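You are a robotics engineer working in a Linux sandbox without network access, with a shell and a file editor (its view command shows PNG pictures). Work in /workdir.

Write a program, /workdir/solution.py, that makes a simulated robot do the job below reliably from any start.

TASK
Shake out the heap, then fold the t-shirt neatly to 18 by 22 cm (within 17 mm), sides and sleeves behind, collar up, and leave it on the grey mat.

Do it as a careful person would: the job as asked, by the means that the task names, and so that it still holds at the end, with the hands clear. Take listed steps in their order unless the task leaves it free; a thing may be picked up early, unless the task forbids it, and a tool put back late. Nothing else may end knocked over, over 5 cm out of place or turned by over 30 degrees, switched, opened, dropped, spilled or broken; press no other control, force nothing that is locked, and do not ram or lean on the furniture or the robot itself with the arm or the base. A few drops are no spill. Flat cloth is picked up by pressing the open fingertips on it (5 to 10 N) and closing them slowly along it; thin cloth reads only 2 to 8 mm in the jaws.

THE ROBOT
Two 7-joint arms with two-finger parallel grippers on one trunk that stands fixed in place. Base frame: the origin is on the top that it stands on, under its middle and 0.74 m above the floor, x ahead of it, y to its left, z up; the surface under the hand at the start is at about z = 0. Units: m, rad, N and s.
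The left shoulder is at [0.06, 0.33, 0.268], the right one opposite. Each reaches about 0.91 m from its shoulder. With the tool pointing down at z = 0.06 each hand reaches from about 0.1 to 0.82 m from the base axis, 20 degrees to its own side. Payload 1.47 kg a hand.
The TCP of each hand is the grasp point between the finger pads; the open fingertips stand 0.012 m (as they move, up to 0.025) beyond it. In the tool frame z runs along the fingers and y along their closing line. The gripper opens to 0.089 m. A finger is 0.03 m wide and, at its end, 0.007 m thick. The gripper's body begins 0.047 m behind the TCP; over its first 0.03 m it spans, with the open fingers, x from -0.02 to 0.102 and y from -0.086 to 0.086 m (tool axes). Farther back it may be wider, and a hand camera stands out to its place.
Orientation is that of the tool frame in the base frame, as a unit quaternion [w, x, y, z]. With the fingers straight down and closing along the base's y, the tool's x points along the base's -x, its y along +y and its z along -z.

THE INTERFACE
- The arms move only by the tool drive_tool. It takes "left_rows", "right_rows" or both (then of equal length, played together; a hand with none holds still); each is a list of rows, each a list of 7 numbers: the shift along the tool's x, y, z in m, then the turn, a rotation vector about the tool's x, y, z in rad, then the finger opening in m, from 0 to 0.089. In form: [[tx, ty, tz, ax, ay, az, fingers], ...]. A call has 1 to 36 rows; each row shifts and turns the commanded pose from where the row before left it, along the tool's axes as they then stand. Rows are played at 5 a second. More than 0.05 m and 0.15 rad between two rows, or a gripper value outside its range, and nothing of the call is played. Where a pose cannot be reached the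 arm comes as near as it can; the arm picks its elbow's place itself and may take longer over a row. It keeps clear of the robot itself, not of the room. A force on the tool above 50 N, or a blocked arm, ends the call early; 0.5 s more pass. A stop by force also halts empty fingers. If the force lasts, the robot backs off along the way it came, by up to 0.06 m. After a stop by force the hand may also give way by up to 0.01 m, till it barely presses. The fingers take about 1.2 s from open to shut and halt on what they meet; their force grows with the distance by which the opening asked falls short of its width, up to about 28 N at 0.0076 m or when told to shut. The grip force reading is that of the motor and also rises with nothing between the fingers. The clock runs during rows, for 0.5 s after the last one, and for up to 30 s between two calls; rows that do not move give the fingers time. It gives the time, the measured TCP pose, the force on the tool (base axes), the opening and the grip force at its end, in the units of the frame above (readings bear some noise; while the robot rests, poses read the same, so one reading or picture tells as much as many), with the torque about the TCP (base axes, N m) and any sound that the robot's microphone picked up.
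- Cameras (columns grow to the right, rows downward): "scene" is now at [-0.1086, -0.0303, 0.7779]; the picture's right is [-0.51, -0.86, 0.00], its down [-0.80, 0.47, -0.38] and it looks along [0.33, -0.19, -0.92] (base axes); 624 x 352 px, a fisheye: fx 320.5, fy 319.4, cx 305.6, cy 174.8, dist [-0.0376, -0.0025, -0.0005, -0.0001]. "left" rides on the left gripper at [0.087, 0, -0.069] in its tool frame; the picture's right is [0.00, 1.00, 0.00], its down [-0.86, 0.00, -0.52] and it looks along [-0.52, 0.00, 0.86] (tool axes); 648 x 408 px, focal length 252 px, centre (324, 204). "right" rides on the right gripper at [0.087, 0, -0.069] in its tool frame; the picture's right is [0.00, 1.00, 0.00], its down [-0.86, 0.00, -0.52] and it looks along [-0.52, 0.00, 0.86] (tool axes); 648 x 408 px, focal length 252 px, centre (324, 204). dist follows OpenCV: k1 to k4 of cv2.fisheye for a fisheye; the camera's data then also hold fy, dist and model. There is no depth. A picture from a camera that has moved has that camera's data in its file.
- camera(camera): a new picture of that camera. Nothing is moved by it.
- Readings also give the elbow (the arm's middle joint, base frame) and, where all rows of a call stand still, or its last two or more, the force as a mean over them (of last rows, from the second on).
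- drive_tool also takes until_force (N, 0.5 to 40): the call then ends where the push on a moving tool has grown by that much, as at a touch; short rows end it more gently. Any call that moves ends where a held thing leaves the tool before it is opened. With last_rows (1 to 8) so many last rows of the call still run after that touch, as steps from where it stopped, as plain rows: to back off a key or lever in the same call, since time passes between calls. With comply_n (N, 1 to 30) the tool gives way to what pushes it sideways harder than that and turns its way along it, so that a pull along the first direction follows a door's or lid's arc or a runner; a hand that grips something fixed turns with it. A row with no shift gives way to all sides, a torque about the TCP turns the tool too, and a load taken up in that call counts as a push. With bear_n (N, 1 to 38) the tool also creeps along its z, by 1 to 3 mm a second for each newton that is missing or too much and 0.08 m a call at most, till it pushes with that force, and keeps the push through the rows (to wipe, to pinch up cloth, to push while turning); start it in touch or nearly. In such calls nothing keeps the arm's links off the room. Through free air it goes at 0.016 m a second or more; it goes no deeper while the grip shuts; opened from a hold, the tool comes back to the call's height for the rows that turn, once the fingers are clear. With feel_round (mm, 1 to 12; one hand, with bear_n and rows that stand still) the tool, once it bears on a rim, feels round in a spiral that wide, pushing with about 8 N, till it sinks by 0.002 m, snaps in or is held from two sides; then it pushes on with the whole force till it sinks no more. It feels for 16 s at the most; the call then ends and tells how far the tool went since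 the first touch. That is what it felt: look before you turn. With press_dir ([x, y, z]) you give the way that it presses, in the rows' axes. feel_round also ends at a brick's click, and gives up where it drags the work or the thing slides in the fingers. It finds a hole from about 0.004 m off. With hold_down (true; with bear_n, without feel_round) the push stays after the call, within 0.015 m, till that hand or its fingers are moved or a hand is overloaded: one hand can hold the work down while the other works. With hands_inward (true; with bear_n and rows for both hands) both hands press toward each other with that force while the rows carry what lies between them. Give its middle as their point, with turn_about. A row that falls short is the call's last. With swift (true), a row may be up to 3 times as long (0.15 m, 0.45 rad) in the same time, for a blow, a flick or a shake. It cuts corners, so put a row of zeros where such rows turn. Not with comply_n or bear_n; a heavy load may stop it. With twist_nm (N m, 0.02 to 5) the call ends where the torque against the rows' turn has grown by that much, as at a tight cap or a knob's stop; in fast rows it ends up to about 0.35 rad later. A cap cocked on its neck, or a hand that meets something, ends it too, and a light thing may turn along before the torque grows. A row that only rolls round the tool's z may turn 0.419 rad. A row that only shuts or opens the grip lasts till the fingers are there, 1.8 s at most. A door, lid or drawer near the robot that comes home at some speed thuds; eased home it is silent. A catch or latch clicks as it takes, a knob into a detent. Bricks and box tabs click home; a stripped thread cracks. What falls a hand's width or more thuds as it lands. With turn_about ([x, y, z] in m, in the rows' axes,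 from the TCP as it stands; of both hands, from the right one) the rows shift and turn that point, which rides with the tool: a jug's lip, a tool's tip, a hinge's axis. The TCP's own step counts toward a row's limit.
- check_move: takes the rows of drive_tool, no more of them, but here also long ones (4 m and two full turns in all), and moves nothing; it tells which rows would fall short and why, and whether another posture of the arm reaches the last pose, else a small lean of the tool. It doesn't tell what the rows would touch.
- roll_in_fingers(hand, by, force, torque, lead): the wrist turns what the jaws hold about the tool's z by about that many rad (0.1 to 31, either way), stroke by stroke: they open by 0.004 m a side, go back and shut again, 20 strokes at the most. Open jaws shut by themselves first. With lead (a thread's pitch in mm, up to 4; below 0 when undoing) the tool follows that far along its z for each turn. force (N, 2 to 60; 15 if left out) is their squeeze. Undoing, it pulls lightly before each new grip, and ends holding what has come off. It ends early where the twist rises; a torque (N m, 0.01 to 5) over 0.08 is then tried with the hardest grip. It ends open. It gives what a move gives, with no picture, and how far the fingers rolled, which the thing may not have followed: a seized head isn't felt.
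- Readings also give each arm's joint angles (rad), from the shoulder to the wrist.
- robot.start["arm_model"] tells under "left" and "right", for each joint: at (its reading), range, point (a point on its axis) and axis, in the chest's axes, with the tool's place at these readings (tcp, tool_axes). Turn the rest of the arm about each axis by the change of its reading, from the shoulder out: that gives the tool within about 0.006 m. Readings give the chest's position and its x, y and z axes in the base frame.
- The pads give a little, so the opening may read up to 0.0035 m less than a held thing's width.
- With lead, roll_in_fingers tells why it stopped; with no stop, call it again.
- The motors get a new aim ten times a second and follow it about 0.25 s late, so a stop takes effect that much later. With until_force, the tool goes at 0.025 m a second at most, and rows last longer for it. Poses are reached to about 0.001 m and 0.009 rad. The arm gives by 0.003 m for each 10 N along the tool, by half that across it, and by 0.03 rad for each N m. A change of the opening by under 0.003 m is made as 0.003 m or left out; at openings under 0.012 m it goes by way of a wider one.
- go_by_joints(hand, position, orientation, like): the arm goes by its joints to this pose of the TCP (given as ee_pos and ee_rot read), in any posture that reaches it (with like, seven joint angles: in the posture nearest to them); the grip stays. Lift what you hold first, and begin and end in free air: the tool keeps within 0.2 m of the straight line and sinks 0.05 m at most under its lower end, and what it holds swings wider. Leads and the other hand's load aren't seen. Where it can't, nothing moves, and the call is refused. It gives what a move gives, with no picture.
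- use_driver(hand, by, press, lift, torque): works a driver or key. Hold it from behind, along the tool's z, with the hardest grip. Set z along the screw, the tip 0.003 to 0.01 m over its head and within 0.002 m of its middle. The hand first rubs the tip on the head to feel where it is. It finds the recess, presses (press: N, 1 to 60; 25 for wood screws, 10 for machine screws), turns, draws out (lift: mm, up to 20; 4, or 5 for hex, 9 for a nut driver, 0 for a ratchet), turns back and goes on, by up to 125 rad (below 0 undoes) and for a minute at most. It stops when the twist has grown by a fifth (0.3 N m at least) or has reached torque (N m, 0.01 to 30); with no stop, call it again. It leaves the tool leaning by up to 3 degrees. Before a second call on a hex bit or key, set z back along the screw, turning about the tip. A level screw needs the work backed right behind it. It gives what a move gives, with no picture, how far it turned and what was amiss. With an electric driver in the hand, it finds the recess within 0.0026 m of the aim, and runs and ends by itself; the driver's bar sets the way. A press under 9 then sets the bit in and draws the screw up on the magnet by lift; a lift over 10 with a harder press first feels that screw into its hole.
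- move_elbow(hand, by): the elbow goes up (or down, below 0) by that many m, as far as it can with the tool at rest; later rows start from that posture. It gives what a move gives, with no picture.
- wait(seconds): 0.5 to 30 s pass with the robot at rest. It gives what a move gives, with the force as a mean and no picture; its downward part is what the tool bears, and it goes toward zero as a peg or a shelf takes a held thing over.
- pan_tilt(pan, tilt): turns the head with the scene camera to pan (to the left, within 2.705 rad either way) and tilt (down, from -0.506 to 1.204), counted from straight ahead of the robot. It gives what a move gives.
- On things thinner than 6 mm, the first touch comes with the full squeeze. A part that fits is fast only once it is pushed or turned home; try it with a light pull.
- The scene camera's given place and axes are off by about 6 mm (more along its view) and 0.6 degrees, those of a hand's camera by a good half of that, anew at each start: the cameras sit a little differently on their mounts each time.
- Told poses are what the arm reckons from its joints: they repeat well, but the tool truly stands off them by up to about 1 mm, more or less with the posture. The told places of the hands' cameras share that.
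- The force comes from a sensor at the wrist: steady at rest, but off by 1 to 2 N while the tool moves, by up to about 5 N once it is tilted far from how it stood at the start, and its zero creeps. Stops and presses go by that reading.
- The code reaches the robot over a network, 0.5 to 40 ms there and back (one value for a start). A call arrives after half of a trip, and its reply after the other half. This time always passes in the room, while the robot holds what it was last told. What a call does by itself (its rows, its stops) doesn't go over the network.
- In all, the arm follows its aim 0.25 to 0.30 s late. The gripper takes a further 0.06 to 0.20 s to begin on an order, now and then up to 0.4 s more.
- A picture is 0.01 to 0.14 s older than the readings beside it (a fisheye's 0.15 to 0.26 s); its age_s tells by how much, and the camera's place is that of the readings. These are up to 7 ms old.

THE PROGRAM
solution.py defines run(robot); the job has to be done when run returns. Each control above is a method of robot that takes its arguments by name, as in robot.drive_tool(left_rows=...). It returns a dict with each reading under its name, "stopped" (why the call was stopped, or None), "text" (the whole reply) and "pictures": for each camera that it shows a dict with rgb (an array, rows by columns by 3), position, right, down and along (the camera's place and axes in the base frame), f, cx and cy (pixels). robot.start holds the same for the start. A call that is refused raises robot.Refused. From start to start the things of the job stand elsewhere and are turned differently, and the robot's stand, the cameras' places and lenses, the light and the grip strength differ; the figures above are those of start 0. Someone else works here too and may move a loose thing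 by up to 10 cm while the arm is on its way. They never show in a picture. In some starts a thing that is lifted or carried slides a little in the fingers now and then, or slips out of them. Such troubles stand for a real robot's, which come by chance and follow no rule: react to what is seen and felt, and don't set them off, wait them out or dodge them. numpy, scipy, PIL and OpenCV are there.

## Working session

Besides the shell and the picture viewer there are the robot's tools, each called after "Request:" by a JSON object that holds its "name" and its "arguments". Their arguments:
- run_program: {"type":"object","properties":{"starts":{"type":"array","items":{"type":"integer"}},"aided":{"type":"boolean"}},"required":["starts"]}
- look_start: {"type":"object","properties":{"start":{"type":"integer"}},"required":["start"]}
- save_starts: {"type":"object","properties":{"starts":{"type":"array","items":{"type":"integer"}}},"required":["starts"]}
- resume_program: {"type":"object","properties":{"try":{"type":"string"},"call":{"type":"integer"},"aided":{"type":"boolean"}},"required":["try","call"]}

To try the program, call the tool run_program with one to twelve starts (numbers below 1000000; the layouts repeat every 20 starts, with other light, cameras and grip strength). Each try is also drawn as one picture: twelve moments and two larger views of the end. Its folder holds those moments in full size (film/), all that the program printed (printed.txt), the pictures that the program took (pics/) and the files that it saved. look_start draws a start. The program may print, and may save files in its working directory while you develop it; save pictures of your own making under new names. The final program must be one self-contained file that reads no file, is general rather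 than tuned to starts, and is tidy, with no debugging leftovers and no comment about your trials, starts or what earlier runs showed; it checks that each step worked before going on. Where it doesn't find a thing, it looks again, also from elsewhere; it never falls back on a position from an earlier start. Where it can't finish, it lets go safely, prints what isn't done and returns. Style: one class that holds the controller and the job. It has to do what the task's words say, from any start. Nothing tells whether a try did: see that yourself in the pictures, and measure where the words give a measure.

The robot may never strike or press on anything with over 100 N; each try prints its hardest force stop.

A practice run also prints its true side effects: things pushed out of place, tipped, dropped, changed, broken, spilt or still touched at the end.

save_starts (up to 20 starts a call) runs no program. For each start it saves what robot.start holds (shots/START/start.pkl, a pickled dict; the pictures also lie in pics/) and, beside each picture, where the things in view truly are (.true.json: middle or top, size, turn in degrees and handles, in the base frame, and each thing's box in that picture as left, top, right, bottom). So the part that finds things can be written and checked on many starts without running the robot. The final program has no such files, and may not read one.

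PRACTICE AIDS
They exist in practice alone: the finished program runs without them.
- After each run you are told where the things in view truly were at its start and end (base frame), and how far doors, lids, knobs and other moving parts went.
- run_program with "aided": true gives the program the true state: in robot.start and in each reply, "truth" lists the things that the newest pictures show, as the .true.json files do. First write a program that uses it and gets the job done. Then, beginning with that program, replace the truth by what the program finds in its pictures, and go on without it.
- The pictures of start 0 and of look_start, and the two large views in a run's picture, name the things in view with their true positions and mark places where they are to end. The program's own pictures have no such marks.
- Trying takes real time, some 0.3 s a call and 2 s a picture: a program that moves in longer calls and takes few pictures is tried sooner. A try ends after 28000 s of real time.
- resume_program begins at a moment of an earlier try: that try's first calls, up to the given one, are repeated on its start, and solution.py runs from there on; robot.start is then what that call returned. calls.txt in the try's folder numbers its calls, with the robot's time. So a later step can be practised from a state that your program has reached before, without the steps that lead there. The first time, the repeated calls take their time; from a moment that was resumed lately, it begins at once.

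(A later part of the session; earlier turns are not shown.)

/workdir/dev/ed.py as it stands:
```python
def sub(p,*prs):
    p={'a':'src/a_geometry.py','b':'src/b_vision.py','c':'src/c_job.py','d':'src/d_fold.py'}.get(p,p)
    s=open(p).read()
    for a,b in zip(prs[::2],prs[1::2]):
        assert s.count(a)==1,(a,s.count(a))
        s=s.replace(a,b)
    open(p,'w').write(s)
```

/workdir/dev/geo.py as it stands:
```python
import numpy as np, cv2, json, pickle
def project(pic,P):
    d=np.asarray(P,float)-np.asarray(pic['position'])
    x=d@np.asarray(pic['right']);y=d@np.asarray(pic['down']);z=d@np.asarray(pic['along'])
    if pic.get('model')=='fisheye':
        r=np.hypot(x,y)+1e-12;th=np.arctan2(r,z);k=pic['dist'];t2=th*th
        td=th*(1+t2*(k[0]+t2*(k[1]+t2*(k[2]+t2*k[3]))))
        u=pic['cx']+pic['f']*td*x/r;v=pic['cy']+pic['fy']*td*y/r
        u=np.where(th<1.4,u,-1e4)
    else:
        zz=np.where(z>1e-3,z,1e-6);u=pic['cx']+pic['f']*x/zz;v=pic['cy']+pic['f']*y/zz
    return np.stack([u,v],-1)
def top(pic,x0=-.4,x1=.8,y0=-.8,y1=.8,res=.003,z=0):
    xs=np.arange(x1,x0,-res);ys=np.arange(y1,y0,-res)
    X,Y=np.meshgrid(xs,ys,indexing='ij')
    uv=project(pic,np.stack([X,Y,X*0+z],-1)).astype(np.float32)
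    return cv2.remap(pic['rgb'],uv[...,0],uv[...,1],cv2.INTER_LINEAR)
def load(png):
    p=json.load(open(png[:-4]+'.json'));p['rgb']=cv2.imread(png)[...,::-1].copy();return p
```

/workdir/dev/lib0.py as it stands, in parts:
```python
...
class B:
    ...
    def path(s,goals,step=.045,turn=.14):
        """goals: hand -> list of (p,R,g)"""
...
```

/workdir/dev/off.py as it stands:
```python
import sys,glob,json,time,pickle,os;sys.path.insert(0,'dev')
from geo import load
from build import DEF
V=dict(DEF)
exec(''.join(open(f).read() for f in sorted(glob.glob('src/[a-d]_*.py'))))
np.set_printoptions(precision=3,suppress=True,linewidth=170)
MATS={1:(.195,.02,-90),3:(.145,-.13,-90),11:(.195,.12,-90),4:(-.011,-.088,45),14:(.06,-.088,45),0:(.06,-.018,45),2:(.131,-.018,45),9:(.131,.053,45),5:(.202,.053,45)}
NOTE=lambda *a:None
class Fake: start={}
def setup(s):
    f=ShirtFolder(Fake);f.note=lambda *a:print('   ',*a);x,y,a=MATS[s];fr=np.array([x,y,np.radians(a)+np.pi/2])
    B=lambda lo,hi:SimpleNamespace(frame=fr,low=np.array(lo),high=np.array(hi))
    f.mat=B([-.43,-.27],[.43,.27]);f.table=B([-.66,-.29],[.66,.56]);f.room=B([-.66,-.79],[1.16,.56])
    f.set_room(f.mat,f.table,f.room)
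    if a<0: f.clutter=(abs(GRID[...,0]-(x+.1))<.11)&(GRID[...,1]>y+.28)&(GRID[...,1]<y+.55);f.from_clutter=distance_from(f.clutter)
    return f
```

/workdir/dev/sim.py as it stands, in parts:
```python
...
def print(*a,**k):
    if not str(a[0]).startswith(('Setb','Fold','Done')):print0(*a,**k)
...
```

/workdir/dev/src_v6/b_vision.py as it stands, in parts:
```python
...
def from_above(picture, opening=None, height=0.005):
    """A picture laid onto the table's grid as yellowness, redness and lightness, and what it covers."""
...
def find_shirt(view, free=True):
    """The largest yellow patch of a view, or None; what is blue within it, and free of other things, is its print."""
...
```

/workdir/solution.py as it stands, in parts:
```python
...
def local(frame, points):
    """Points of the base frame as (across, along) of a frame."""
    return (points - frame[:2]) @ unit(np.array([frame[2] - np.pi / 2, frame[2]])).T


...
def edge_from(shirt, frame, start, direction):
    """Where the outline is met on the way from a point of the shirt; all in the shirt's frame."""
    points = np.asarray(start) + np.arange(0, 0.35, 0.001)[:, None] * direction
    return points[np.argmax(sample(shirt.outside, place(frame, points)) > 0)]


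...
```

```bash
cd /workdir && cat src/c_job.py; cat dev/build.py; cat dev/ed.py
```

```text
# ---------------------------------------------------------------- paths and plans

def swing(hand, start, goal, count=10):
    """A path through free air that keeps its distance from the arm's own base."""
    offsets = np.array([start[:2], goal[:2]]) - SHOULDER[hand]
    radii, bearings = np.linspace(*norm(offsets), count), np.linspace(*heading(offsets), count)
    path = np.linspace(start, goal, count)
    path[:, :2] = SHOULDER[hand] + radii[:, None] * unit(bearings)
    return path


def arc(start, end, yaw, count, drop, rise):
    """Poses that carry a pinched point over a fold and bring it down again."""
    angles = np.linspace(0, np.pi, count)
    part = (1 - np.cos(angles)) / 2
    way = np.subtract(end, start)
    path = np.zeros((count, 6))
    path[:, :2] = start + part[:, None] * way
    path[:, 2] = TOUCH + rise * norm(way) / 2 * np.sin(angles) + drop * part
    path[:, 3] = yaw
    return path


def side_paths(side, line, points, count):
    """The paths of points on one side of the shirt in a fold along across = line.

    They end a little short of their mirror images, which the stroke at letting go makes up for."""
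    return [arc((across, along), (2 * line - across + side * 0.025, along), np.pi / 2, count, drop=0.02, rise=0.85)
            for across, along in points]


def half_paths(points, hem, count):
    """The paths of the two shoulders when they are folded down toward the hem."""
    return [arc((across, along), (across, 2 * (hem + CREASE) - along), 0, count, drop=0.008, rise=0.5)
            for across, along in points]


def lifting(point, yaw):
    """The path of a hand that pinches at a point and lifts."""
    return np.array([[*point, height, yaw, 0, 0] for height in (TOUCH, HOVER)])


def usual_paths(fold):
    """The paths of a fold for a shirt that lies just as its pattern."""
    if fold == HALF:
        return half_paths([(0.066, 0.41), (-0.066, 0.41)], 0, 5)
    return side_paths(fold, fold * WIDTH / 2, [(fold * 0.23, 0.31), (fold * 0.15, 0.03)], 4)


def lay_profile(depth):
    """Distance from the end and height of hands that shake out and lay down cloth that hangs so deep."""
    return np.array([[0.45 * depth, min(depth + 0.13, 0.57)], [depth + 0.035, depth + TOUCH + 0.03],
                     [depth - 0.04, depth + TOUCH - 0.025], [0.6 * depth - 0.01, 0.6 * depth + TOUCH],
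                     [0.3 * depth + 0.015, 0.3 * depth + TOUCH + 0.015], [0.04, TOUCH + 0.035], [0, TOUCH + 0.004]])


def framed(frames, point, turn):
    """The frames that stand at a point of these frames, turned by an angle."""
    return np.concatenate([place(frames, [point])[..., 0, :], frames[..., 2:] + turn], -1)


def overall(*margins):
    """One figure for several clearances: the least counts most."""
    margins = np.minimum(np.stack(np.broadcast_arrays(*margins)), COMFORT)
    return margins.min(0) + 0.1 * (margins.mean(0) - margins.min(0))


def insisting(margin):
    """What a clearance adds to a plan's worth: little while there is room, and a steep loss where there is none."""
    return 0.3 * np.minimum(margin - COMFORT, 0) + 5 * np.minimum(margin - 0.005, 0)


def best_lay(lays):
    return max(filter(None, lays), key=lambda lay: lay.worth, default=None)


SHOULDERS = np.array([[-0.14, 0.39], [0.14, 0.39]])    # where the left and the right hand hold the shirt


def for_left_hand(frame, face_up, point):
    """Whether the left hand has to hold this side of the shirt, for it to be laid face down."""
    return int((local(frame, point)[0] > 0) == face_up)


class Setback(Exception):
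    """A step didn't go as planned; the hands let go and the shirt is looked at anew."""


class Refusal(Setback):
    """The robot refused a call, and nothing moved."""


class ShirtFolder:
    """The controller of both arms, and the job."""

    def __init__(self, robot):
        self.robot = robot
        self.reading = robot.start
        self.pose = {hand: REST[hand].copy() for hand in HANDS}
        self.opening = {hand: WIDE for hand in HANDS}
        self.random = np.random.default_rng(0)
        self.mat = self.table = None
        self.room = SimpleNamespace(frame=np.zeros(3), low=np.full(2, -2.0), high=np.full(2, 2.0))
        self.elbow_room = {hand: np.full(len(BEARINGS), 0.14) for hand in HANDS}
        self.clutter = np.zeros(GRID.shape[:2], bool)
        self.from_clutter = distance_from(self.clutter)
        self.shirt = self.expected = self.frame = self.laid = None
        self.hangs, self.folds, self.setbacks = [], [], 0

    # ------------------------------------------------------------ controls

    def call(self, control, **arguments):
        """Calls a control and keeps its readings; a refusal or a stop is a setback."""
        try:
            reply = getattr(self.robot, control)(**arguments)
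        except self.robot.Refused as refusal:
            raise Refusal(f"{control} was refused: {refusal}")
        self.reading = {**self.reading, **reply}
        if reply.get("stopped"):
            self.halted(reply["stopped"])
        return reply

    def halted(self, reason):
        """Takes note of where the hands stand after a move that ended early, and gives the step up."""
        for hand in HANDS:
            fingers = self.rotation(hand).apply([0, 0, 1])
            lean = np.arccos(np.clip(-fingers[2], -1, 1)) * unit(heading(fingers))
            yaw = heading((leaning(lean).inv() * self.rotation(hand)).apply([1, 0, 0]))
            self.pose[hand] = np.r_[self.position(hand), self.pose[hand][3] + wrap(yaw - self.pose[hand][3]), lean]
        raise Setback(reason)

    def position(self, hand):
        return np.array(self.reading[hand + "_ee_pos"])

    def rotation(self, hand):
        return Rotation.from_quat(np.roll(self.reading[hand + "_ee_rot"], -1))

    def lean(self, hand, pose):
        """The lean of a pose with what the arm needs added to it in free air."""
        offset = pose[..., :2] - SHOULDER[hand]
        radius, out = norm(offset), unit(heading(offset))
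        at = np.stack([radius, pose[..., 2], np.interp(heading(offset), BEARINGS, self.elbow_room[hand])]) / 0.01
        least, most = (ndimage.map_coordinates(table, at.reshape(3, -1), order=1, mode="nearest").reshape(radius.shape)
                       for table in (LEAST_LEAN, MOST_LEAN))
        asked = (pose[..., 4:] * out).sum(-1)
        added = (np.clip(asked, least, np.maximum(least, most)) - asked) * np.clip((pose[..., 2] - 0.035) / 0.025, 0, 1)
        return pose[..., 4:] + added[..., None] * out

    def orientation(self, hand, pose):
        return leaning(self.lean(hand, pose)) * Rotation.from_euler("xz", [np.pi, pose[3] - wrist_excess(hand, pose)])

    def view(self, camera, height=0.005):
        picture = self.call("camera", camera=camera)["pictures"][camera]
        return from_above(picture, self.opening.get(camera), height)

    def go(self, hand, pose, posture):
        self.call("go_by_joints", hand=hand, position=pose[:3].tolist(), like=[*map(float, posture)],
                  orientation=np.roll(self.orientation(hand, pose).as_quat(), 1).tolist())
        self.pose[hand] = pose.copy()

    def straighten(self, hand):
        """Brings an arm to rest in its plain posture."""
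        self.go(hand, REST[hand], PLAIN_POSTURE)

    def elbow_lag(self, hand, pose):
        """The angle by which the upper arm, as it stands, lags behind the bearing of a hand at this pose."""
        return heading(pose[..., :2] - SHOULDER[hand]) + MIRROR[hand] * self.reading[hand + "_joint angles"][0]

    def align_elbow(self, hand):
        """Takes the elbow back in line with its hand, if that is in free air."""
        pose = self.pose[hand]
        if pose[2] > 0.055 and abs(self.elbow_lag(hand, pose)) > 0.06:
            posture = np.multiply(self.reading[hand + "_joint angles"], [0, 1, 0, 1, 0, 1, 0])
            twist = wrist_angle(hand, pose) - wrist_excess(hand, pose)
            posture[[0, 6]] = MIRROR[hand] * np.array([-heading(pose[:2] - SHOULDER[hand]), twist])
            with contextlib.suppress(Refusal):
                self.go(hand, pose, posture)

    def elbow_drift(self, hand):
        """How far the elbow stands beside the line from the shoulder to the hand."""
        bearing = heading(self.pose[hand][:2] - SHOULDER[hand])
        return abs((self.reading[hand + "_elbow"][:2] - SHOULDER[hand]) @ unit(bearing + np.pi / 2))

    def safe_rows(self, hand, path):
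        """How many poses of a path may be played before the lagging elbow swings toward a wall, or very far."""
        offset = path[:, :2] - SHOULDER[hand]
        out, aside = unit(heading(offset)), unit(heading(offset) + np.pi / 2)
        reach = arm_shape(norm(offset), path[:, 2], (self.lean(hand, path) * out).sum(-1))[1][:, None]
        first, lags = self.elbow_lag(hand, self.pose[hand]), self.elbow_lag(hand, path)
        in_line, *drifted = (inside(self.room, SHOULDER[hand] + reach * out + (0.052 - reach) * np.sin(lag) * aside)
                             - ELBOW_RADIUS for lag in (0, first, lags[:, None]))
        risky = (np.min(drifted, 0) < np.minimum(0.035, in_line - 0.012)) | (abs(lags - first) > 0.9)
        return np.argmax([*risky[:36], True])

    def play(self, paths, **options):
        """Plays one row for each pose of the hands' paths, with pauses for the elbows."""
        paths = {hand: np.array(path) for hand, path in paths.items()}
        while len(next(iter(paths.values()))):
            for hand, path in paths.items():
                if not options and (self.elbow_drift(hand) > 0.05 or self.safe_rows(hand, path) < len(path[:4])):
                    self.align_elbow(hand)
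            count = 36 if options else max(2, min(self.safe_rows(hand, path) for hand, path in paths.items()))
            rows = {hand + "_rows": [] for hand in paths}
            for hand, path in paths.items():
                position, rotation = self.position(hand), self.rotation(hand)
                for pose in path[:count]:
                    goal = self.orientation(hand, pose)
                    row = [*rotation.inv().apply(pose[:3] - position), *(rotation.inv() * goal).as_rotvec()]
                    rows[hand + "_rows"].append([*map(float, row), self.opening[hand]])
                    position, rotation, self.pose[hand] = pose[:3], goal, pose.copy()
                paths[hand] = path[count:]
            self.call("drive_tool", **rows, **options)
            if any(norm(self.position(hand) - self.pose[hand][:3]) > 0.025 for hand in paths):
                self.halted("an arm fell short of its aim")

    def move(self, paths, step=0.045):
        """Moves the hands together through the poses of their paths, in rows that aren't too long."""
        dense = {hand: [] for hand in paths}
        last = {hand: (self.position(hand), self.rotation(hand)) for hand in paths}
        starts = {hand: np.r_[self.position(hand), self.pose[hand][3:]] for hand in paths}
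        for goals in zip(*([within_reach(hand, pose) for pose in path] for hand, path in paths.items())):
            for count in range(1, 120):
                legs = {hand: np.linspace(starts[hand], goal, count + 1)[1:] for hand, goal in zip(paths, goals)}
                turns = {hand: Rotation.concatenate([last[hand][1]] + [self.orientation(hand, pose) for pose in leg])
                         for hand, leg in legs.items()}
                if all(norm(leg[0, :3] - last[hand][0]) <= step
                       and (turns[hand][:-1].inv() * turns[hand][1:]).magnitude().max() < 0.135
                       for hand, leg in legs.items()):
                    break
            else:
                raise Setback("a wrist can't follow the way")
            for hand, leg in legs.items():
                dense[hand] += list(leg)
                starts[hand], last[hand] = leg[-1], (leg[-1, :3], turns[hand][-1])
        self.play(dense)

    def travel(self, goals):
        """Takes empty hands to these poses, and the other one to rest, by the clearest of a few ways."""
        goals = {**REST, **goals}
        mixed = [{**self.pose, hand: pose} for hand in HANDS for pose in (goals[hand], REST[hand])]
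        ways = [[goals]] + [[halfway, goals] for halfway in mixed] + [[REST, goals]]
        ways += [[REST, {**REST, hand: goals[hand]}, goals] for hand in HANDS]
        ways += [[{**self.pose, hand: REST[hand]}, REST, goals] for hand in HANDS]
        enough = min(self.clearance(self.pose), self.clearance(goals), 0.02) - 0.002

        def paths(way):
            stops = [self.pose] + way
            return {hand: np.vstack([swing(hand, a[hand], b[hand])[1:] for a, b in zip(stops, stops[1:])])
                    for hand in HANDS}

        chosen = max(map(paths, ways), key=lambda plan: min(self.clearance(plan).min(), enough))
        self.note('travel', self.clearance(chosen).min(), enough)
        chosen = {hand: path for hand, path in chosen.items() if abs(path - self.pose[hand]).max() > 1e-3}
        if chosen:
            self.move({hand: path[2::3] for hand, path in chosen.items()})

    # ------------------------------------------------------------ what is clear

    def arm(self, hand, pose):
        """Discs that cover an arm seen from above (gripper, camera, wrist, forearm, shoulder housing), and how far
        it stays from its limits, the walls and the robot's posts."""
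        offset, lean = pose[..., :2] - SHOULDER[hand], self.lean(hand, pose)
        yaw = pose[..., 3] - wrist_excess(hand, pose)
        radius, out = norm(offset), unit(heading(offset))
        body, wrist, jaw = pose[..., :2] - 0.08 * lean, pose[..., :2] - 0.26 * lean, 0.03 * unit(yaw + np.pi / 2)
        forearm = [wrist + (SHOULDER[hand] - wrist) * part for part in (0, 0.17, 0.35, 0.55, 0.75)]
        housing = SHOULDER[hand] + 0.075 * unit(heading(offset) - 1.7 * MIRROR[hand])
        discs = np.stack([body + jaw, body - jaw, body + 0.07 * unit(yaw), *forearm, housing], -2)
        stretch, elbow = arm_shape(radius, pose[..., 2], (lean * out).sum(-1))
        elbow = SHOULDER[hand] + elbow[..., None] * out
        posts = norm(discs[..., :4, None, :] - POSTS[:, :2]) - DISC_RADII[:4, None] - POSTS[:, 2]
        posts[..., 2:] += 0.2 * np.maximum(pose[..., 2] - 0.05, 0)[..., None, None]
        margins = [2 * (0.64 - stretch), stretch - 0.135, posts.min((-1, -2)), norm(elbow - [-0.07, 0]) - 0.14,
                   pose[..., 0], norm(discs[..., 4:, :]).min(-1) - 0.09,
                   (inside(self.room, discs) - DISC_RADII).min(-1) - 0.01, elbow_margin(self.room, elbow, out)]
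        return discs, np.min(margins, 0)

    def clearance(self, plan):
        """For each step of a plan (hand: poses), how far the arms stay from limits, walls and each other."""
        (left, left_margin), (right, right_margin) = (self.arm(hand, plan.get(hand, REST[hand])) for hand in HANDS)
        gaps = norm(left[..., :, None, :] - right[..., None, :, :]) - DISC_RADII[:, None] - DISC_RADII
        return np.minimum(gaps.min((-1, -2)), np.minimum(left_margin, right_margin))
< truncated lines 284-419 >
...depth in (0, 0.008, 0.016):
            spots = {hand: pose[:2] + shifts[hand] + depth * inward(self.shirt, pose[:2])
                     for hand, pose in empty.items()}
            self.opening.update({hand: SPAN for hand in empty})
            self.move({hand: [np.r_[spot, height, poses[hand][3:]] for height in (0.07, TOUCH + 0.006)]
                       for hand, spot in spots.items()})
            self.opening.update({hand: 0.0 for hand in empty})
            rows = [[0.0] * 6 + [SPAN * part] for part in (1, 1, 0.75, 0.5, 0.25, 0, 0)]
            self.call("drive_tool", **{hand + "_rows": rows for hand in empty}, bear_n=PRESS)
            empty = {hand: pose for hand, pose in empty.items() if not self.holds(hand)}
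            if not empty:
                break
            self.note('miss', list(empty))
        self.check_held(poses)
        return shifts

    def holds(self, hand):
        return self.opening[hand] == 0 and self.reading[hand + "_opening"] > 0.0006

    def check_held(self, hands):
        self.note('held', [(hand[0], self.reading[hand + "_opening"], self.position(hand), self.reading[hand + "_ft_force"]) for hand in hands])
        for hand in hands:
            if not self.holds(hand):
                raise Setback(f"the {hand} hand holds no cloth")

    def release(self, hands, onward=(0, 0)):
        """Opens the hands and lifts them, stroking the pinched edge flat on their way."""
        self.opening.update({hand: AJAR for hand in hands})
        self.move({hand: [self.pose[hand]] * 2 for hand in hands})
        step = 0.025 * np.r_[onward, 0.25 * norm(np.array(onward)), 0, 0, 0]
        ends = {hand: self.pose[hand] + step for hand in hands}
        self.move({hand: [end, np.r_[end[:2], max(HOVER, end[2] + 0.03), end[3:]]] for hand, end in ends.items()})

    def shake(self, hands, stroke):
        """Jerks the hands to and fro twice."""
        jerk = np.r_[stroke, 0, 0, 0]
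        self.play({hand: [self.pose[hand] + part * jerk for part in (1, 1, 0, 0) * 2] for hand in hands}, swift=True)
        self.check_held(hands)

    def stretch(self, limit):
        """Draws the hands apart until the cloth between them is taut, and returns their distance."""
        while True:
            line = (self.pose["left"] - self.pose["right"])[:2]
            forces = np.subtract(self.reading["right_ft_force"], self.reading["left_ft_force"])
            pull = forces[:2] @ line / norm(line) / 2
            self.note('stretch', norm(line), pull)
            if pull > 2 or norm(line) > limit:
                return norm(line)
            step = np.r_[line / norm(line) * (0.012 if pull < 0.7 else 0.005), 0, 0, 0, 0]
            self.move({"left": [self.pose["left"] + step], "right": [self.pose["right"] - step]})

    def let_go(self):
        """Lowers whatever the hands hold onto the table, opens them and brings them to rest."""
        steps = [lambda: self.lower([*filter(self.holds, HANDS)]), lambda: self.release(HANDS), lambda: self.travel({})]
        for step in steps + [lambda hand=hand: self.straighten(hand) for hand in HANDS]:
            try:
                step()
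            except Setback as setback:
                print("While letting go:", setback)

    def lower(self, hands):
        """Brings cloth that these hands hold aloft down onto a free place of the table."""
        if hands and max(self.pose[hand][2] for hand in hands) > HOVER:
            middle = np.mean([self.pose[hand][:2] for hand in hands], 0)
            shifts = np.mgrid[-15:16, -15:16].reshape(2, -1).T * 0.02
            plan = {hand: np.array([np.r_[self.pose[hand][:2] + shift, 0.08, self.pose[hand][3:]] for shift in shifts])
                    for hand in HANDS if self.opening[hand] == 0}
            ground = np.min([self.ground(plan[hand][:, :2]) for hand in hands] + [self.ground(middle + shifts)], 0)
            best = np.argmax(np.minimum(ground, 0.2) + 2 * insisting(self.clearance(plan)) - 0.05 * norm(shifts))
            self.move({hand: [np.r_[poses[best, :2], self.pose[hand][2:]], poses[best]]
                       for hand, poses in plan.items()})
            self.expected = middle + shifts[best]

    # ------------------------------------------------------------ shaking out and laying down

    def carrying(self, hold, frames, width, start):
        """The hands' paths from the start, by the place for shaking, to a held edge laid down at these frames.

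        The cloth trails along the frame's heading; hold.side tells on which side of it the left hand is."""
        profile = lay_profile(hold.depth)
        centres = place(frames, profile[:, :1] * [0, 1])
        heights = np.broadcast_to(profile[:, 1], centres.shape[:-1])
        first = np.mean([pose[:2] for pose in start.values()], 0)
        lift = max(0.2, next(iter(start.values()))[2])
        part = np.linspace(0, 1, 5)[:-1]
        centres = np.concatenate([first + part[:, None] * (centres[..., :1, :] - first), centres], -2)
        heights = np.concatenate([lift + np.sqrt(part) * (heights[..., :1] - lift), heights], -1)
        part = np.r_[part, np.ones(len(profile))]

        def poses(places, yaws):
            return np.concatenate([places, np.stack([heights, yaws, 0 * yaws, 0 * yaws], -1)], -1)

        if len(start) == 1:
            (hand, pose), = start.items()
            return {hand: poses(centres, heading(centres - SHOULDER[hand]) + wrist_angle(hand, pose) * (1 - part))}
        line = (start["left"] - start["right"])[:2]
        before, after = (wrap(angle - np.pi / 2) for angle in (heading(line), frames[..., 2] - hold.side * np.pi / 2))
        turn = (after - before)[..., None] * part
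        half = np.where(part < 1, norm(line), width)[:, None] / 2 * unit(heading(line) + turn)
        return {hand: poses(centres + sign * half, start[hand][3] + turn) for hand, sign in zip(HANDS, (1, -1))}

    def plan_lay(self, hold, width, start):
        """The best frame for laying down what is held, with its worth; None where there is no room.

        A hold tells how deep and wide the cloth hangs, the footprint and the headings at which it may be laid,
        how far the wrists may fall short of their turn, and what a frame is worth for the steps to come."""
        def clearance(frames):
            plan = self.carrying(hold, frames, width, start)
            excess = np.max([abs(wrist_excess(hand, path)).max(-1) for hand, path in plan.items()], 0)
            things = sample(self.from_clutter, place(frames, hold.footprint)).min(-1) - 0.04
            return np.min([self.clearance(plan).min(-1), things, COMFORT * (1 - excess / hold.twist)], 0)

        frame, worth = self.search(hold.footprint, hold.headings,
                                   lambda frames: hold.worth(frames) + insisting(clearance(frames)))
        self.note('plan', hold.name, frame, worth, clearance(frame), hold.worth(frame))
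        if clearance(frame) > -0.005:
            return SimpleNamespace(hold=hold, start=start, frame=frame, worth=worth)

    def shake_out(self, lay):
        """Pinches the cloth, lifts it, shakes it out and lays it down as planned."""
        hold, start, frame = lay.hold, lay.start, lay.frame
        self.note(hold.name, start, frame, lay.worth)
        self.hangs.append(hold.name)
        self.laid = None
        self.pinch(start)
        width = norm((start["left"] - start["right"])[:2]) if len(start) == 2 else 0
        self.move({hand: path[:5] for hand, path in self.carrying(hold, frame, width, start).items()})
        self.shake(start, [0, 0, -0.12])
        if len(start) == 2:
            width = self.stretch(hold.width) - 0.012
            start = {hand: self.pose[hand] for hand in HANDS}
            if hold.width - width > 0.06:
                frame = (self.plan_lay(hold, width, start) or lay).frame
            self.move({hand: path[1:5] for hand, path in self.carrying(hold, frame, width, start).items()})
            self.shake(start, [*(0.08 * unit(frame[2])), 0])
            self.call("wait", seconds=1.0)
        self.move({hand: path[5:] for hand, path in self.carrying(hold, frame, width, start).items()})
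        self.check_held(start)
        self.expected = place(frame, [[0, 0.45 * hold.depth]])[0]
        self.laid = frame
        self.release(start)

    def by_tip(self, shirt, frame, face_up):
        """A plan to shake the cloth out by one corner and to lay it down as a strip.

        Where the shirt's frame is known, that is a corner of the hem, and the strip's ends come to lie
        at the hands that will lay the shirt face down; else it is the corner that hung lowest."""
        options = []
        for tip in find_tips(shirt):
            plan, margin = self.best_grip([lifting(tip.point, tip.direction)])
            worth = norm(tip.point - shirt.cells.mean(0)) - 0.2 * tip.blunt + min(margin, 0.02)
            worth += self.random.normal(0, 0.005 + 0.03 * self.setbacks)
            headings = (-np.pi, np.pi)
            if frame is not None:
                worth -= 0.5 * local(frame, tip.point)[1]
                headings = np.array([0.55, 2.6]) - np.pi * for_left_hand(frame, face_up, tip.point)
            elif self.laid is not None:
                worth += 0.8 * local(self.laid, tip.point)[1]
            if margin > -0.005:
                options.append((worth, {hand: path[0] for hand, path in plan.items()}, headings))
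        footprint = patch((0, 0.02), (0.3, 0.12), (0.5, 0.06))

        def worth(frames):
            ends = [place_poses(frames, [[0, along, TOUCH, np.pi / 2, 0, 0]]) for along in (0, 0.48)]
            return overall(self.ground(place(frames, footprint)).min(-1), self.grip_margin(ends),
                           COMFORT - 0.05 * norm(place(frames, [[0, 0.25]])[..., 0, :] - MIDDLE))

        for _, start, headings in sorted(options, key=lambda option: -option[0]):
            hold = SimpleNamespace(name="tip", depth=0.46, headings=headings, twist=3, footprint=footprint, worth=worth)
            lay = self.plan_lay(hold, 0, start)
            if lay:
                return lay

    def ends_hold(self, name, sleeve_sides):
        """The hold by a sleeve and the opposite hem corner; the sleeve comes to lie on one of these sides."""
        shoulders = [[[*point, TOUCH, 0, 0, 0]] for point in SHOULDERS]

        def worth(frames):
            yokes = [framed(frames, (-0.135 * side, -0.125), -0.68 * side) for side in sleeve_sides]
            onward = [self.grip_margin([place_poses(yoke, path) for path in shoulders], [HANDS]) for yoke in yokes]
            ground = self.ground(place(frames, [[-0.25, 0], [0.25, 0], [-0.12, 0.28], [0.12, 0.28]]))
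            return overall(ground[..., :2].min(-1), 0.5 * ground[..., 2:].min(-1) + 0.01, np.mean(onward, 0),
                           COMFORT - 0.05 * norm(place(frames, [[0, 0.13]])[..., 0, :] - MIDDLE))

        return SimpleNamespace(name=name, depth=0.3, width=0.52, side=LEFT, headings=(-1.6, 1.6), twist=3,
                               footprint=patch((0, 0.26), (0.3, 0.17)), worth=worth)

    def by_ends(self, shirt, frame, face_up):
        """A plan to shake the cloth out by its two farthest corners, which lays its shoulders open.

        Where the shirt's frame is known, these are on a diagonal, and the plan lays it face down."""
        pairs = []
        for a, b in itertools.permutations(find_tips(shirt), 2):
            line = a.point - b.point
            merit = norm(line) - 0.03 * (a.blunt + b.blunt) + self.random.normal(0, 0.003)
            if frame is None:
                hold, fits = self.ends_hold("ends", (RIGHT, LEFT)), line[1] > 0
            else:
                across, along = local(frame, a.point) - local(frame, b.point)
                hold = self.ends_hold("diagonal", [-np.sign(along)])
                fits = for_left_hand(frame, face_up, a.point) > for_left_hand(frame, face_up, b.point)
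                fits = fits and abs(across) > 0.22 and abs(along) > 0.2
            if fits and norm(line) > 0.37:
                pairs.append((merit, a.point, b.point, hold))
        lays, needed = [], -np.inf
        for merit, a, b, hold in sorted(pairs, key=lambda pair: -pair[0]):
            if merit < needed or len(lays) > 4:
                break
            plan, margin = self.best_grip([lifting(point, heading(a - b)) for point in (a, b)], [HANDS])
            if margin > -0.005:
                lays.append(self.plan_lay(hold, hold.width, {hand: path[0] for hand, path in plan.items()}))
            if any(lays):
                needed = max(needed, merit - (0 if frame is None else 0.02))
        return best_lay(lays)

    def by_shoulders(self, shirt, frame):
        """A plan to shake the shirt out by its shoulders and to lay it, same face up, where it can be folded."""
        points = [(across, along + np.clip(top_edge(shirt, frame, across) - along - 0.003, -0.012, 0.006))
                  for across, along in SHOULDERS]
        paths = [lifting(on_cloth(shirt, point), frame[2] - np.pi / 2) for point in place(frame, points)]
        depth = SHOULDERS[0, 1] - 0.01
        footprint = patch((-0.04, 0.1), (0.04, 0.25), (0.14, 0.2), (depth, 0.16))
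        sleeves = np.array([[across, along] for across in (-0.21, 0.21) for along in np.arange(0, depth, 0.05)])

        def worth(frames):
            passing = (norm(place(frames, sleeves)[..., None, :] - POSTS[:2, :2]) - POSTS[:2, 2]).min((-1, -2))
            return self.prospect(framed(frames, (0, depth), np.pi), []) + np.minimum(passing, 0)

        hold = SimpleNamespace(name="shoulders", depth=depth, width=0.3, side=RIGHT, headings=(1.55, 4.75), twist=0.5,
                               footprint=footprint, worth=worth)
        lays = []
        for plan, margin in sorted(self.grips(paths, [HANDS]), key=lambda grip: -grip[1]):
            if margin > -0.005 and not any(lay and lay.worth > -0.005 for lay in lays):
                lays.append(self.plan_lay(hold, hold.width, {hand: path[0] for hand, path in plan.items()}))
        lay = best_lay(lays)
        if lay and max(self.fold_margin(framed(lay.frame, (0, depth), np.pi), side) for side in (RIGHT, LEFT)) > 0:
            return lay

import glob,re,sys
DEF=dict(limit=400,snaps=False)
def source(): return ''.join(open(f).read() for f in sorted(glob.glob('src/[a-d]_*.py')))
def tidy(): return re.sub(r'(?m)^ *(self\.note|self\.snap|NOTE)\(.*\n','',source())
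def build(variants={},**d):
    open('solution.py','w').write(source()+f'\nV={dict(DEF,**d)!r}\nVARIANTS={{}}\n'+open('dev/hook.py').read())
def final(): open('solution.py','w').write(tidy())
if __name__=='__main__': final()
def sub(p,*prs):
    p={'a':'src/a_geometry.py','b':'src/b_vision.py','c':'src/c_job.py','d':'src/d_fold.py'}.get(p,p)
    s=open(p).read()
    for a,b in zip(prs[::2],prs[1::2]):
        assert s.count(a)==1,(a,s.count(a))
        s=s.replace(a,b)
    open(p,'w').write(s)
```

```bash
cd /workdir && sed -n 280,425p src/c_job.py; python3 dev/col.py 034
```

```text
        """For each step of a plan (hand: poses), how far the arms stay from limits, walls and each other."""
        (left, left_margin), (right, right_margin) = (self.arm(hand, plan.get(hand, REST[hand])) for hand in HANDS)
        gaps = norm(left[..., :, None, :] - right[..., None, :, :]) - DISC_RADII[:, None] - DISC_RADII
        return np.minimum(gaps.min((-1, -2)), np.minimum(left_margin, right_margin))

    def ground(self, points):
        """How far cloth at these points lies from the table's edges, the robot and other things."""
        posts = (norm(points[..., None, :] - POSTS[:, :2]) - POSTS[:, 2]).min(-1)
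        return np.minimum(np.minimum(inside(self.table, points), posts), sample(self.from_clutter, points) - 0.04)

    def grips(self, paths, orders=None):
        """Every way of giving these paths to the hands, each with its clearance."""
        spots = np.array([path[..., 0, :2] for path in paths])
        on_table = np.minimum(inside(self.table, spots) - 0.015, sample(self.from_clutter, spots) - 0.03).min(0)
        for hands in orders or itertools.permutations(HANDS, len(paths)):
            for turns in itertools.product((0, np.pi), repeat=len(paths)):
                plan = {hand: unwound(hand, path, turn) for hand, path, turn in zip(hands, paths, turns)}
                twist = sum(abs(wrist_angle(hand, path[..., 0, :])) for hand, path in plan.items())
                excess = np.max([abs(wrist_excess(hand, path)).max(-1) for hand, path in plan.items()], 0)
                margin = np.minimum(self.clearance(plan).min(-1), on_table)
                yield plan, np.minimum(margin, COMFORT - 0.06 * excess) - 0.0003 * twist - 0.005 * excess

    def best_grip(self, paths, orders=None):
        return max(self.grips(paths, orders), key=lambda grip: grip[1])

    def grip_margin(self, paths, orders=None):
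        return np.max([margin for _, margin in self.grips(paths, orders)], 0)

    def search(self, footprint, headings, score):
        """The frame that scores best among those, in a range of headings, at which a footprint lies on the table."""
        frames = self.random.uniform([0.08, -0.5, headings[0]], [0.75, 0.6, headings[1]], (40000, 3))
        points = place(frames, footprint[::6])
        rough = np.minimum(self.ground(points), points[..., 0] - 0.03).min(-1)
        frames = frames[rough >= min(-0.03, np.sort(rough)[-600])][:2000]
        for sectors, keep, spread in ((12, 4, 0.03), (12, 3, 0.02), (12, 2, 0.012), (4, 3, 0.008), (1, 6, 0.004)):
            frames = frames[np.argsort(-score(frames))]
            sector = np.digitize(frames[:, 2], np.linspace(*headings, sectors + 1)[1:-1])
            best = np.vstack([frames[sector == number][:keep] for number in range(sectors)])
            near = np.repeat(best, 15, 0)
            frames = np.vstack([best, near + self.random.normal(0, spread, near.shape) * [1, 1, 3]])
        scores = score(frames)
        return frames[scores.argmax()], scores.max()

    # ------------------------------------------------------------ looking

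    def survey(self):
        """Looks round with the head, somewhat otherwise after each setback, and returns its views."""
        views = []
        for pan in (1.4, -1.4, 0.0):
            self.call("pan_tilt", pan=pan + 0.2 * (self.setbacks % 4), tilt=1.0)
            views.append(self.view("scene", 0.0))
        return views

    def look_down(self, point, opening=WIDE, height=0.005):
        """A view from high above that shows as much as it can round a point of the table."""
        reach, level, lean = np.mgrid[0.3:0.66:0.02, 0.44:0.57:0.04, 0:0.55:0.05].reshape(3, -1, 1)
        options = []
        for hand in HANDS:
            bearing = heading(point - SHOULDER[hand])
            out = unit(bearing)
            poses = np.c_[SHOULDER[hand] + reach * out, level, bearing + 0 * lean, lean * out]
            tilt = self.lean(hand, poses) @ out
            beyond = (poses[:, :2] - point) @ out + 0.087 * np.cos(tilt) - 0.069 * np.sin(tilt)
            above = poses[:, 2] + 0.087 * np.sin(tilt) + 0.069 * np.cos(tilt)
            shown = np.minimum(above * np.tan(tilt + 0.134) + beyond, above * np.tan(0.8 - tilt) - beyond)
            margin = np.minimum(self.clearance({hand: poses}), 0.02)
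            worth = np.minimum(shown, 0.29) + 6 * margin - 0.1 * abs(beyond) - 0.1 * above
            options.append((worth.max(), hand, poses[worth.argmax()]))
        _, hand, pose = max(options, key=lambda option: option[0])
        self.opening = {hand: opening for hand in HANDS}
        self.travel({hand: pose})
        if abs(self.reading[hand + "_opening"] - opening) > 0.005:
            self.move({hand: [pose] * 6})
        return self.view(hand, height)

    def note_clutter(self, view, shirt):
        """Takes note of other things on the table, where the shirt doesn't hide it."""
        colours = against_mat(view)
        if colours:
            seen = view.seen & (inside(self.table, GRID) > 0) & (shirt.outside > 0.004 if shirt else True)
            self.clutter[seen] = opened((colours[0] < -0.35) & seen & (norm(GRID) > 0.1), 4)[seen]
            self.from_clutter = distance_from(self.clutter)

    def places_to_look(self):
        """Where the shirt is expected, then where the head sees it, then all over the table."""
        if self.expected is not None:
            yield self.expected
        self.travel({})
        for view in self.survey():
            view.seen &= inside(self.table, GRID) > -0.1
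            shirt = find_shirt(view)
            if shirt:
                yield shirt.middle
        for across in (-0.55, 0.55, 0.0):
            yield np.array([0.35, across])

    def look(self):
        """Finds the shirt and sees all of it from above."""
        for point in self.places_to_look():
            view = None
            for opening in (WIDE, WIDE, 0.012):
                view = merged(self.look_down(point, opening, 0.005 + 0.004 * len(self.folds)), view)
                view.seen &= inside(self.table, GRID) > -0.2
                shirt = find_shirt(view, self.from_clutter > 0.015)
                self.note_clutter(view, shirt)
                if shirt is None or not len(shirt.cut) and norm(shirt.middle - point) < 0.12:
                    break
                point = 0.65 * shirt.middle + 0.35 * shirt.cut.mean(0) if len(shirt.cut) else shirt.middle
            if shirt:
                self.shirt, self.expected = shirt, shirt.middle
                self.note('look', shirt.middle, shirt.area, len(shirt.print), not len(shirt.cut))
                return shirt
        raise Setback("the shirt is nowhere to be seen")

    def shift_seen(self, hand, point):
        """By how much the cloth round a point lies otherwise under the hand than it did from high above."""
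        view = self.view(hand)
        near = (norm(GRID - point) < 0.06) & view.seen
        cells, cloth = GRID[near][::3], view.yellow[near][::3] > 0.28
        shifts = np.mgrid[-8:9, -8:9].reshape(2, -1).T * CELL
        wrong = ((sample(self.shirt.outside, cells - shifts[:, None]) < 0) != cloth).mean(1)
        best = np.argmin(wrong + 1.5 * norm(shifts))
        self.note('hover', hand, shifts[best], wrong[best], wrong[len(shifts) // 2])
        if wrong[best] > 0.25:
            raise Setback("the shirt no longer lies where it was seen")
        return shifts[best]

    # ------------------------------------------------------------ handling cloth

    def pinch(self, poses):
        """Presses the open fingertips on the cloth at these poses and closes them slowly; a hand that catches
        nothing tries farther in.  Returns for each hand how far from its pose it found the cloth."""
        self.opening.update({hand: SPAN for hand in poses})
        self.travel({hand: np.r_[pose[:2], HOVER, pose[3:]] for hand, pose in poses.items()})
        for hand in poses:
            if inside(self.room, np.array(self.reading[hand + "_elbow"][:2])) < ELBOW_RADIUS + 0.08:
                self.align_elbow(hand)
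        shifts = {hand: self.shift_seen(hand, pose[:2]) for hand, pose in poses.items()}
        empty = poses
        for depth in (0, 0.008, 0.016):
            spots = {hand: pose[:2] + shifts[hand] + depth * inward(self.shirt, pose[:2])
                     for hand, pose in empty.items()}
            self.opening.update({hand: SPAN for hand in empty})
            self.move({hand: [np.r_[spot, height, poses[hand][3:]] for height in (0.07, TOUCH + 0.006)]
                       for hand, spot in spots.items()})
            self.opening.update({hand: 0.0 for hand in empty})
034_start153 [121. 122. 115. 116. 123. 133. 140.] -0.0
034_start154 [133. 143. 133. 132. 135. 149. 145.] 0.004
034_start152 [128. 137. 137. 138. 143. 147. 139.] -0.008
034_start156 [140. 144. 140. 142. 146. 152. 142.] -0.001
034_start162 [138. 137. 140. 146. 153. 153. 145.] -0.011
034_start160 [127. 146. 141. 142. 148. 156. 149.] -0.001
034_start161 [144. 147. 142. 142. 146. 146. 143.] -0.016
034_start151 [136. 140. 146. 146. 148. 152. 142.] 0.0
034_start158 [131. 142. 146. 147. 152. 160. 142.] 0.005
034_start159 [138. 152. 149. 148. 150. 154. 152.] 0.005
034_start157 [155. 159. 151. 149. 150. 147. 141.] -0.005
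034_start155 [143. 154. 153. 154. 157. 150. 142.] -0.014
```

```bash
cd /workdir && python3 - <<'E'
import sys;sys.path.insert(0,'dev')
from ed import sub
sub('b','''def on_cloth(shirt, point):''','''def collar_reach(shirt):
    """How far, at the least, the collar of the folded shirt reaches beyond the middle of its print."""
    if not len(shirt.print):
        return 0.0
    middle, sides, angle = cv2.minAreaRect(np.float32(shirt.edge))
    frame = np.array([*middle, np.radians(angle + 90 * (sides[0] < sides[1]))])
    frame[2] += np.pi * (local(frame, shirt.print.mean(0))[1] > 0)
    along = local(frame, shirt.print.mean(0))[1]
    return min(edge_from(shirt, frame, (across, along), [0, 1])[1] for across in (-0.02, 0, 0.02)) - along


def on_cloth(shirt, point):''')
sub('d','''                  "it isn't wholly on the mat"''','''                  "its collar doesn't lie flat on top": collar_reach(shirt) > COLLAR_REACH,
                  "it isn't wholly on the mat"''')
sub('a','''RIM = 0.004 ''','''COLLAR_REACH = 0.128    # a collar that lies flat ends at least this far from the middle of the print
RIM = 0.004 ''')
E
python3 dev/build.py && grep -n "V\[\|self.note(\|self.snap\|NOTE" solution.py; awk 'length>120' solution.py; wc solution.py; cat dev/lk.py | head -30; ls runs | tail -30
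```

```text
 1305  8488 69049 solution.py
# one row per run: every look, seen from above, centred on the shirt
exec(open('dev/off.py').read())
import re
def crop(p,c,half=.33,res=.003,z=.005):
    n=int(2*half/res);g=np.stack(np.mgrid[0:n,0:n],-1)*-res+c+half
    return cv2.remap(p['rgb'],project(p,np.dstack([g,g[...,0]*0+z])),None,1)[...,::-1].copy()
if __name__=='__main__':
  res=float(sys.argv[1]);rows=[]
  for r in sys.argv[2:]:
    L=open(r+'/log.txt').read().split('\n');ims=[]
    for i,l in enumerate(L):
        m=re.match(r't(\S+) r\d+ p(\d+) look \[(.*?)\] (\S+) (\d+)',l)
        if not m:continue
        F=sorted(f for f in glob.glob(r+'/pics/*.png') if '/000_' not in f);p=load(F[int(m[2])-1])
        c=np.array(m[3].split(),float);im=crop(p,c,.31,res)
        act=''
        for l2 in L[i+1:]:
            w=l2.split()
            if len(w)<4:continue
            if w[3]=='look':break
            if w[3]=='yoke':act+='y%.1f '%(float(w[-1])*1e3)
            if w[3] in('tip','ends','diagonal','shoulders','setback','side','half','drags'):act+=w[3][:4]+' '
            if w[3] in('tip','ends','diagonal','shoulders','carry'):
                for q in re.findall(r"'(?:left|right)': array\(\[\[?(.*?)\]",l2):
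                    q=np.array(q.split(','),float);cv2.circle(im,tuple(np.int32((c+.31-q[:2])/res)[::-1].tolist()),4,(0,0,255),1)
        cv2.putText(im,'%s t%d'%(r.split('start')[1],float(m[1])),(3,14),0,.5,(0,255,0),1);cv2.putText(im,act,(3,im.shape[0]-5),0,.45,(255,255,255),1);ims.append(im)
    rows.append(ims)
  n=max(map(len,rows));cv2.imwrite('pics/s.png',np.vstack([np.hstack(r+[r[0]*0]*(n-len(r))) for r in rows]))
032_start123
032_start124
032_start125
033_start126
033_start127
033_start128
033_start129
033_start130
033_start134
033_start136
033_start137
033_start138
033_start142
033_start143
033_start145
034_start151
034_start152
034_start153
034_start154
034_start155
034_start156
034_start157
034_start158
034_start159
034_start160
034_start161
034_start162
035_start155
036_start155
037_start155
```

```bash
cd /workdir && cat dev/off.py; cat dev/fin2.py; cat > dev/col2.py <<'E'
import sys;A=sys.argv[1:];sys.argv=sys.argv[:1]
exec(open('dev/lk.py').read().split("if __name__")[0])
for r in sum([sorted(glob.glob(f'runs/{a}_*')) for a in A],[]):
    F=sorted(f for f in glob.glob(r+'/pics/*.png') if '/000_' not in f)
    s=find_shirt(from_above(load(F[-1]),.089,.017));print(r,round(collar_reach(s),3))
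E
python3 dev/col2.py 034; time python3 dev/sim.py 14,3 0 | tail -20
```

```text
import sys,glob,json,time,pickle,os;sys.path.insert(0,'dev')
from geo import load
from build import DEF
V=dict(DEF)
exec(''.join(open(f).read() for f in sorted(glob.glob('src/[a-d]_*.py'))))
np.set_printoptions(precision=3,suppress=True,linewidth=170)
MATS={1:(.195,.02,-90),3:(.145,-.13,-90),11:(.195,.12,-90),4:(-.011,-.088,45),14:(.06,-.088,45),0:(.06,-.018,45),2:(.131,-.018,45),9:(.131,.053,45),5:(.202,.053,45)}
NOTE=lambda *a:None
class Fake: start={}
def setup(s):
    f=ShirtFolder(Fake);f.note=lambda *a:print('   ',*a);x,y,a=MATS[s];fr=np.array([x,y,np.radians(a)+np.pi/2])
    B=lambda lo,hi:SimpleNamespace(frame=fr,low=np.array(lo),high=np.array(hi))
    f.mat=B([-.43,-.27],[.43,.27]);f.table=B([-.66,-.29],[.66,.56]);f.room=B([-.66,-.79],[1.16,.56])
    f.set_room(f.mat,f.table,f.room)
    if a<0: f.clutter=(abs(GRID[...,0]-(x+.1))<.11)&(GRID[...,1]>y+.28)&(GRID[...,1]<y+.55);f.from_clutter=distance_from(f.clutter)
    return f
# fin2.py RUN : last hand picture of each try, measured
import sys;A=sys.argv[1:];sys.argv=sys.argv[:1]
exec(open('dev/lk.py').read().split("if __name__")[0])
ims=[]
for r in sum([sorted(glob.glob(f'runs/{a}_*')) for a in A],[]):
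    F=sorted(f for f in glob.glob(r+'/pics/*.png') if '/000_' not in f);p=load(F[-1]);v=from_above(p,.089,.017);s=find_shirt(v)
    (cx,cy),wh,an=cv2.minAreaRect(np.float32(s.edge));w,l=sorted(wh);h=np.radians(an)+(np.pi/2 if wh[0]<wh[1] else 0)
    if (s.print.mean(0)-[cx,cy])@unit(h)>0:h+=np.pi
    fr=np.array([cx,cy,h]);print(r[5:],F[-1][-13:],'%.3f %.3f fill %.3f print %d'%(w,l,s.area/w/l,len(s.print)))
    g=np.stack(np.meshgrid(np.arange(-.125,.125,.0008),np.arange(.14,-.14,-.0008)),-1);q=place(fr,g)
    im=cv2.remap(p['rgb'],project(p,np.dstack([q,q[...,0]*0+.017])),None,1)[...,::-1].copy();cv2.putText(im,r[5:]+' %.0fx%.0f'%(1e3*w,1e3*l),(3,14),0,.5,(0,255,0),1);ims.append(im)
while len(ims)%6:ims.append(ims[0]*0)
cv2.imwrite('pics/s.png',np.vstack([np.hstack(ims[j:j+6]) for j in range(0,len(ims),6)]))
runs/034_start151 0.146
runs/034_start152 0.137
runs/034_start153 0.115
runs/034_start154 0.132
runs/034_start155 0.153
runs/034_start156 0.14
runs/034_start157 0.149
runs/034_start158 0.146
runs/034_start159 0.148
runs/034_start160 0.141
runs/034_start161 0.142
runs/034_start162 0.14
14 0 161s/16s aligns 12 travel -0.009 ti-145 en-14 sh38 side1 side-1 drag(7,4,-14) half
3 0 171s/7s aligns 10 travel 0.009 ti-119 en5 sh-18 side-1 drag(-7,-2,6) side1 half
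real	0m24.724s
user	0m24.639s
sys	0m0.292s
```

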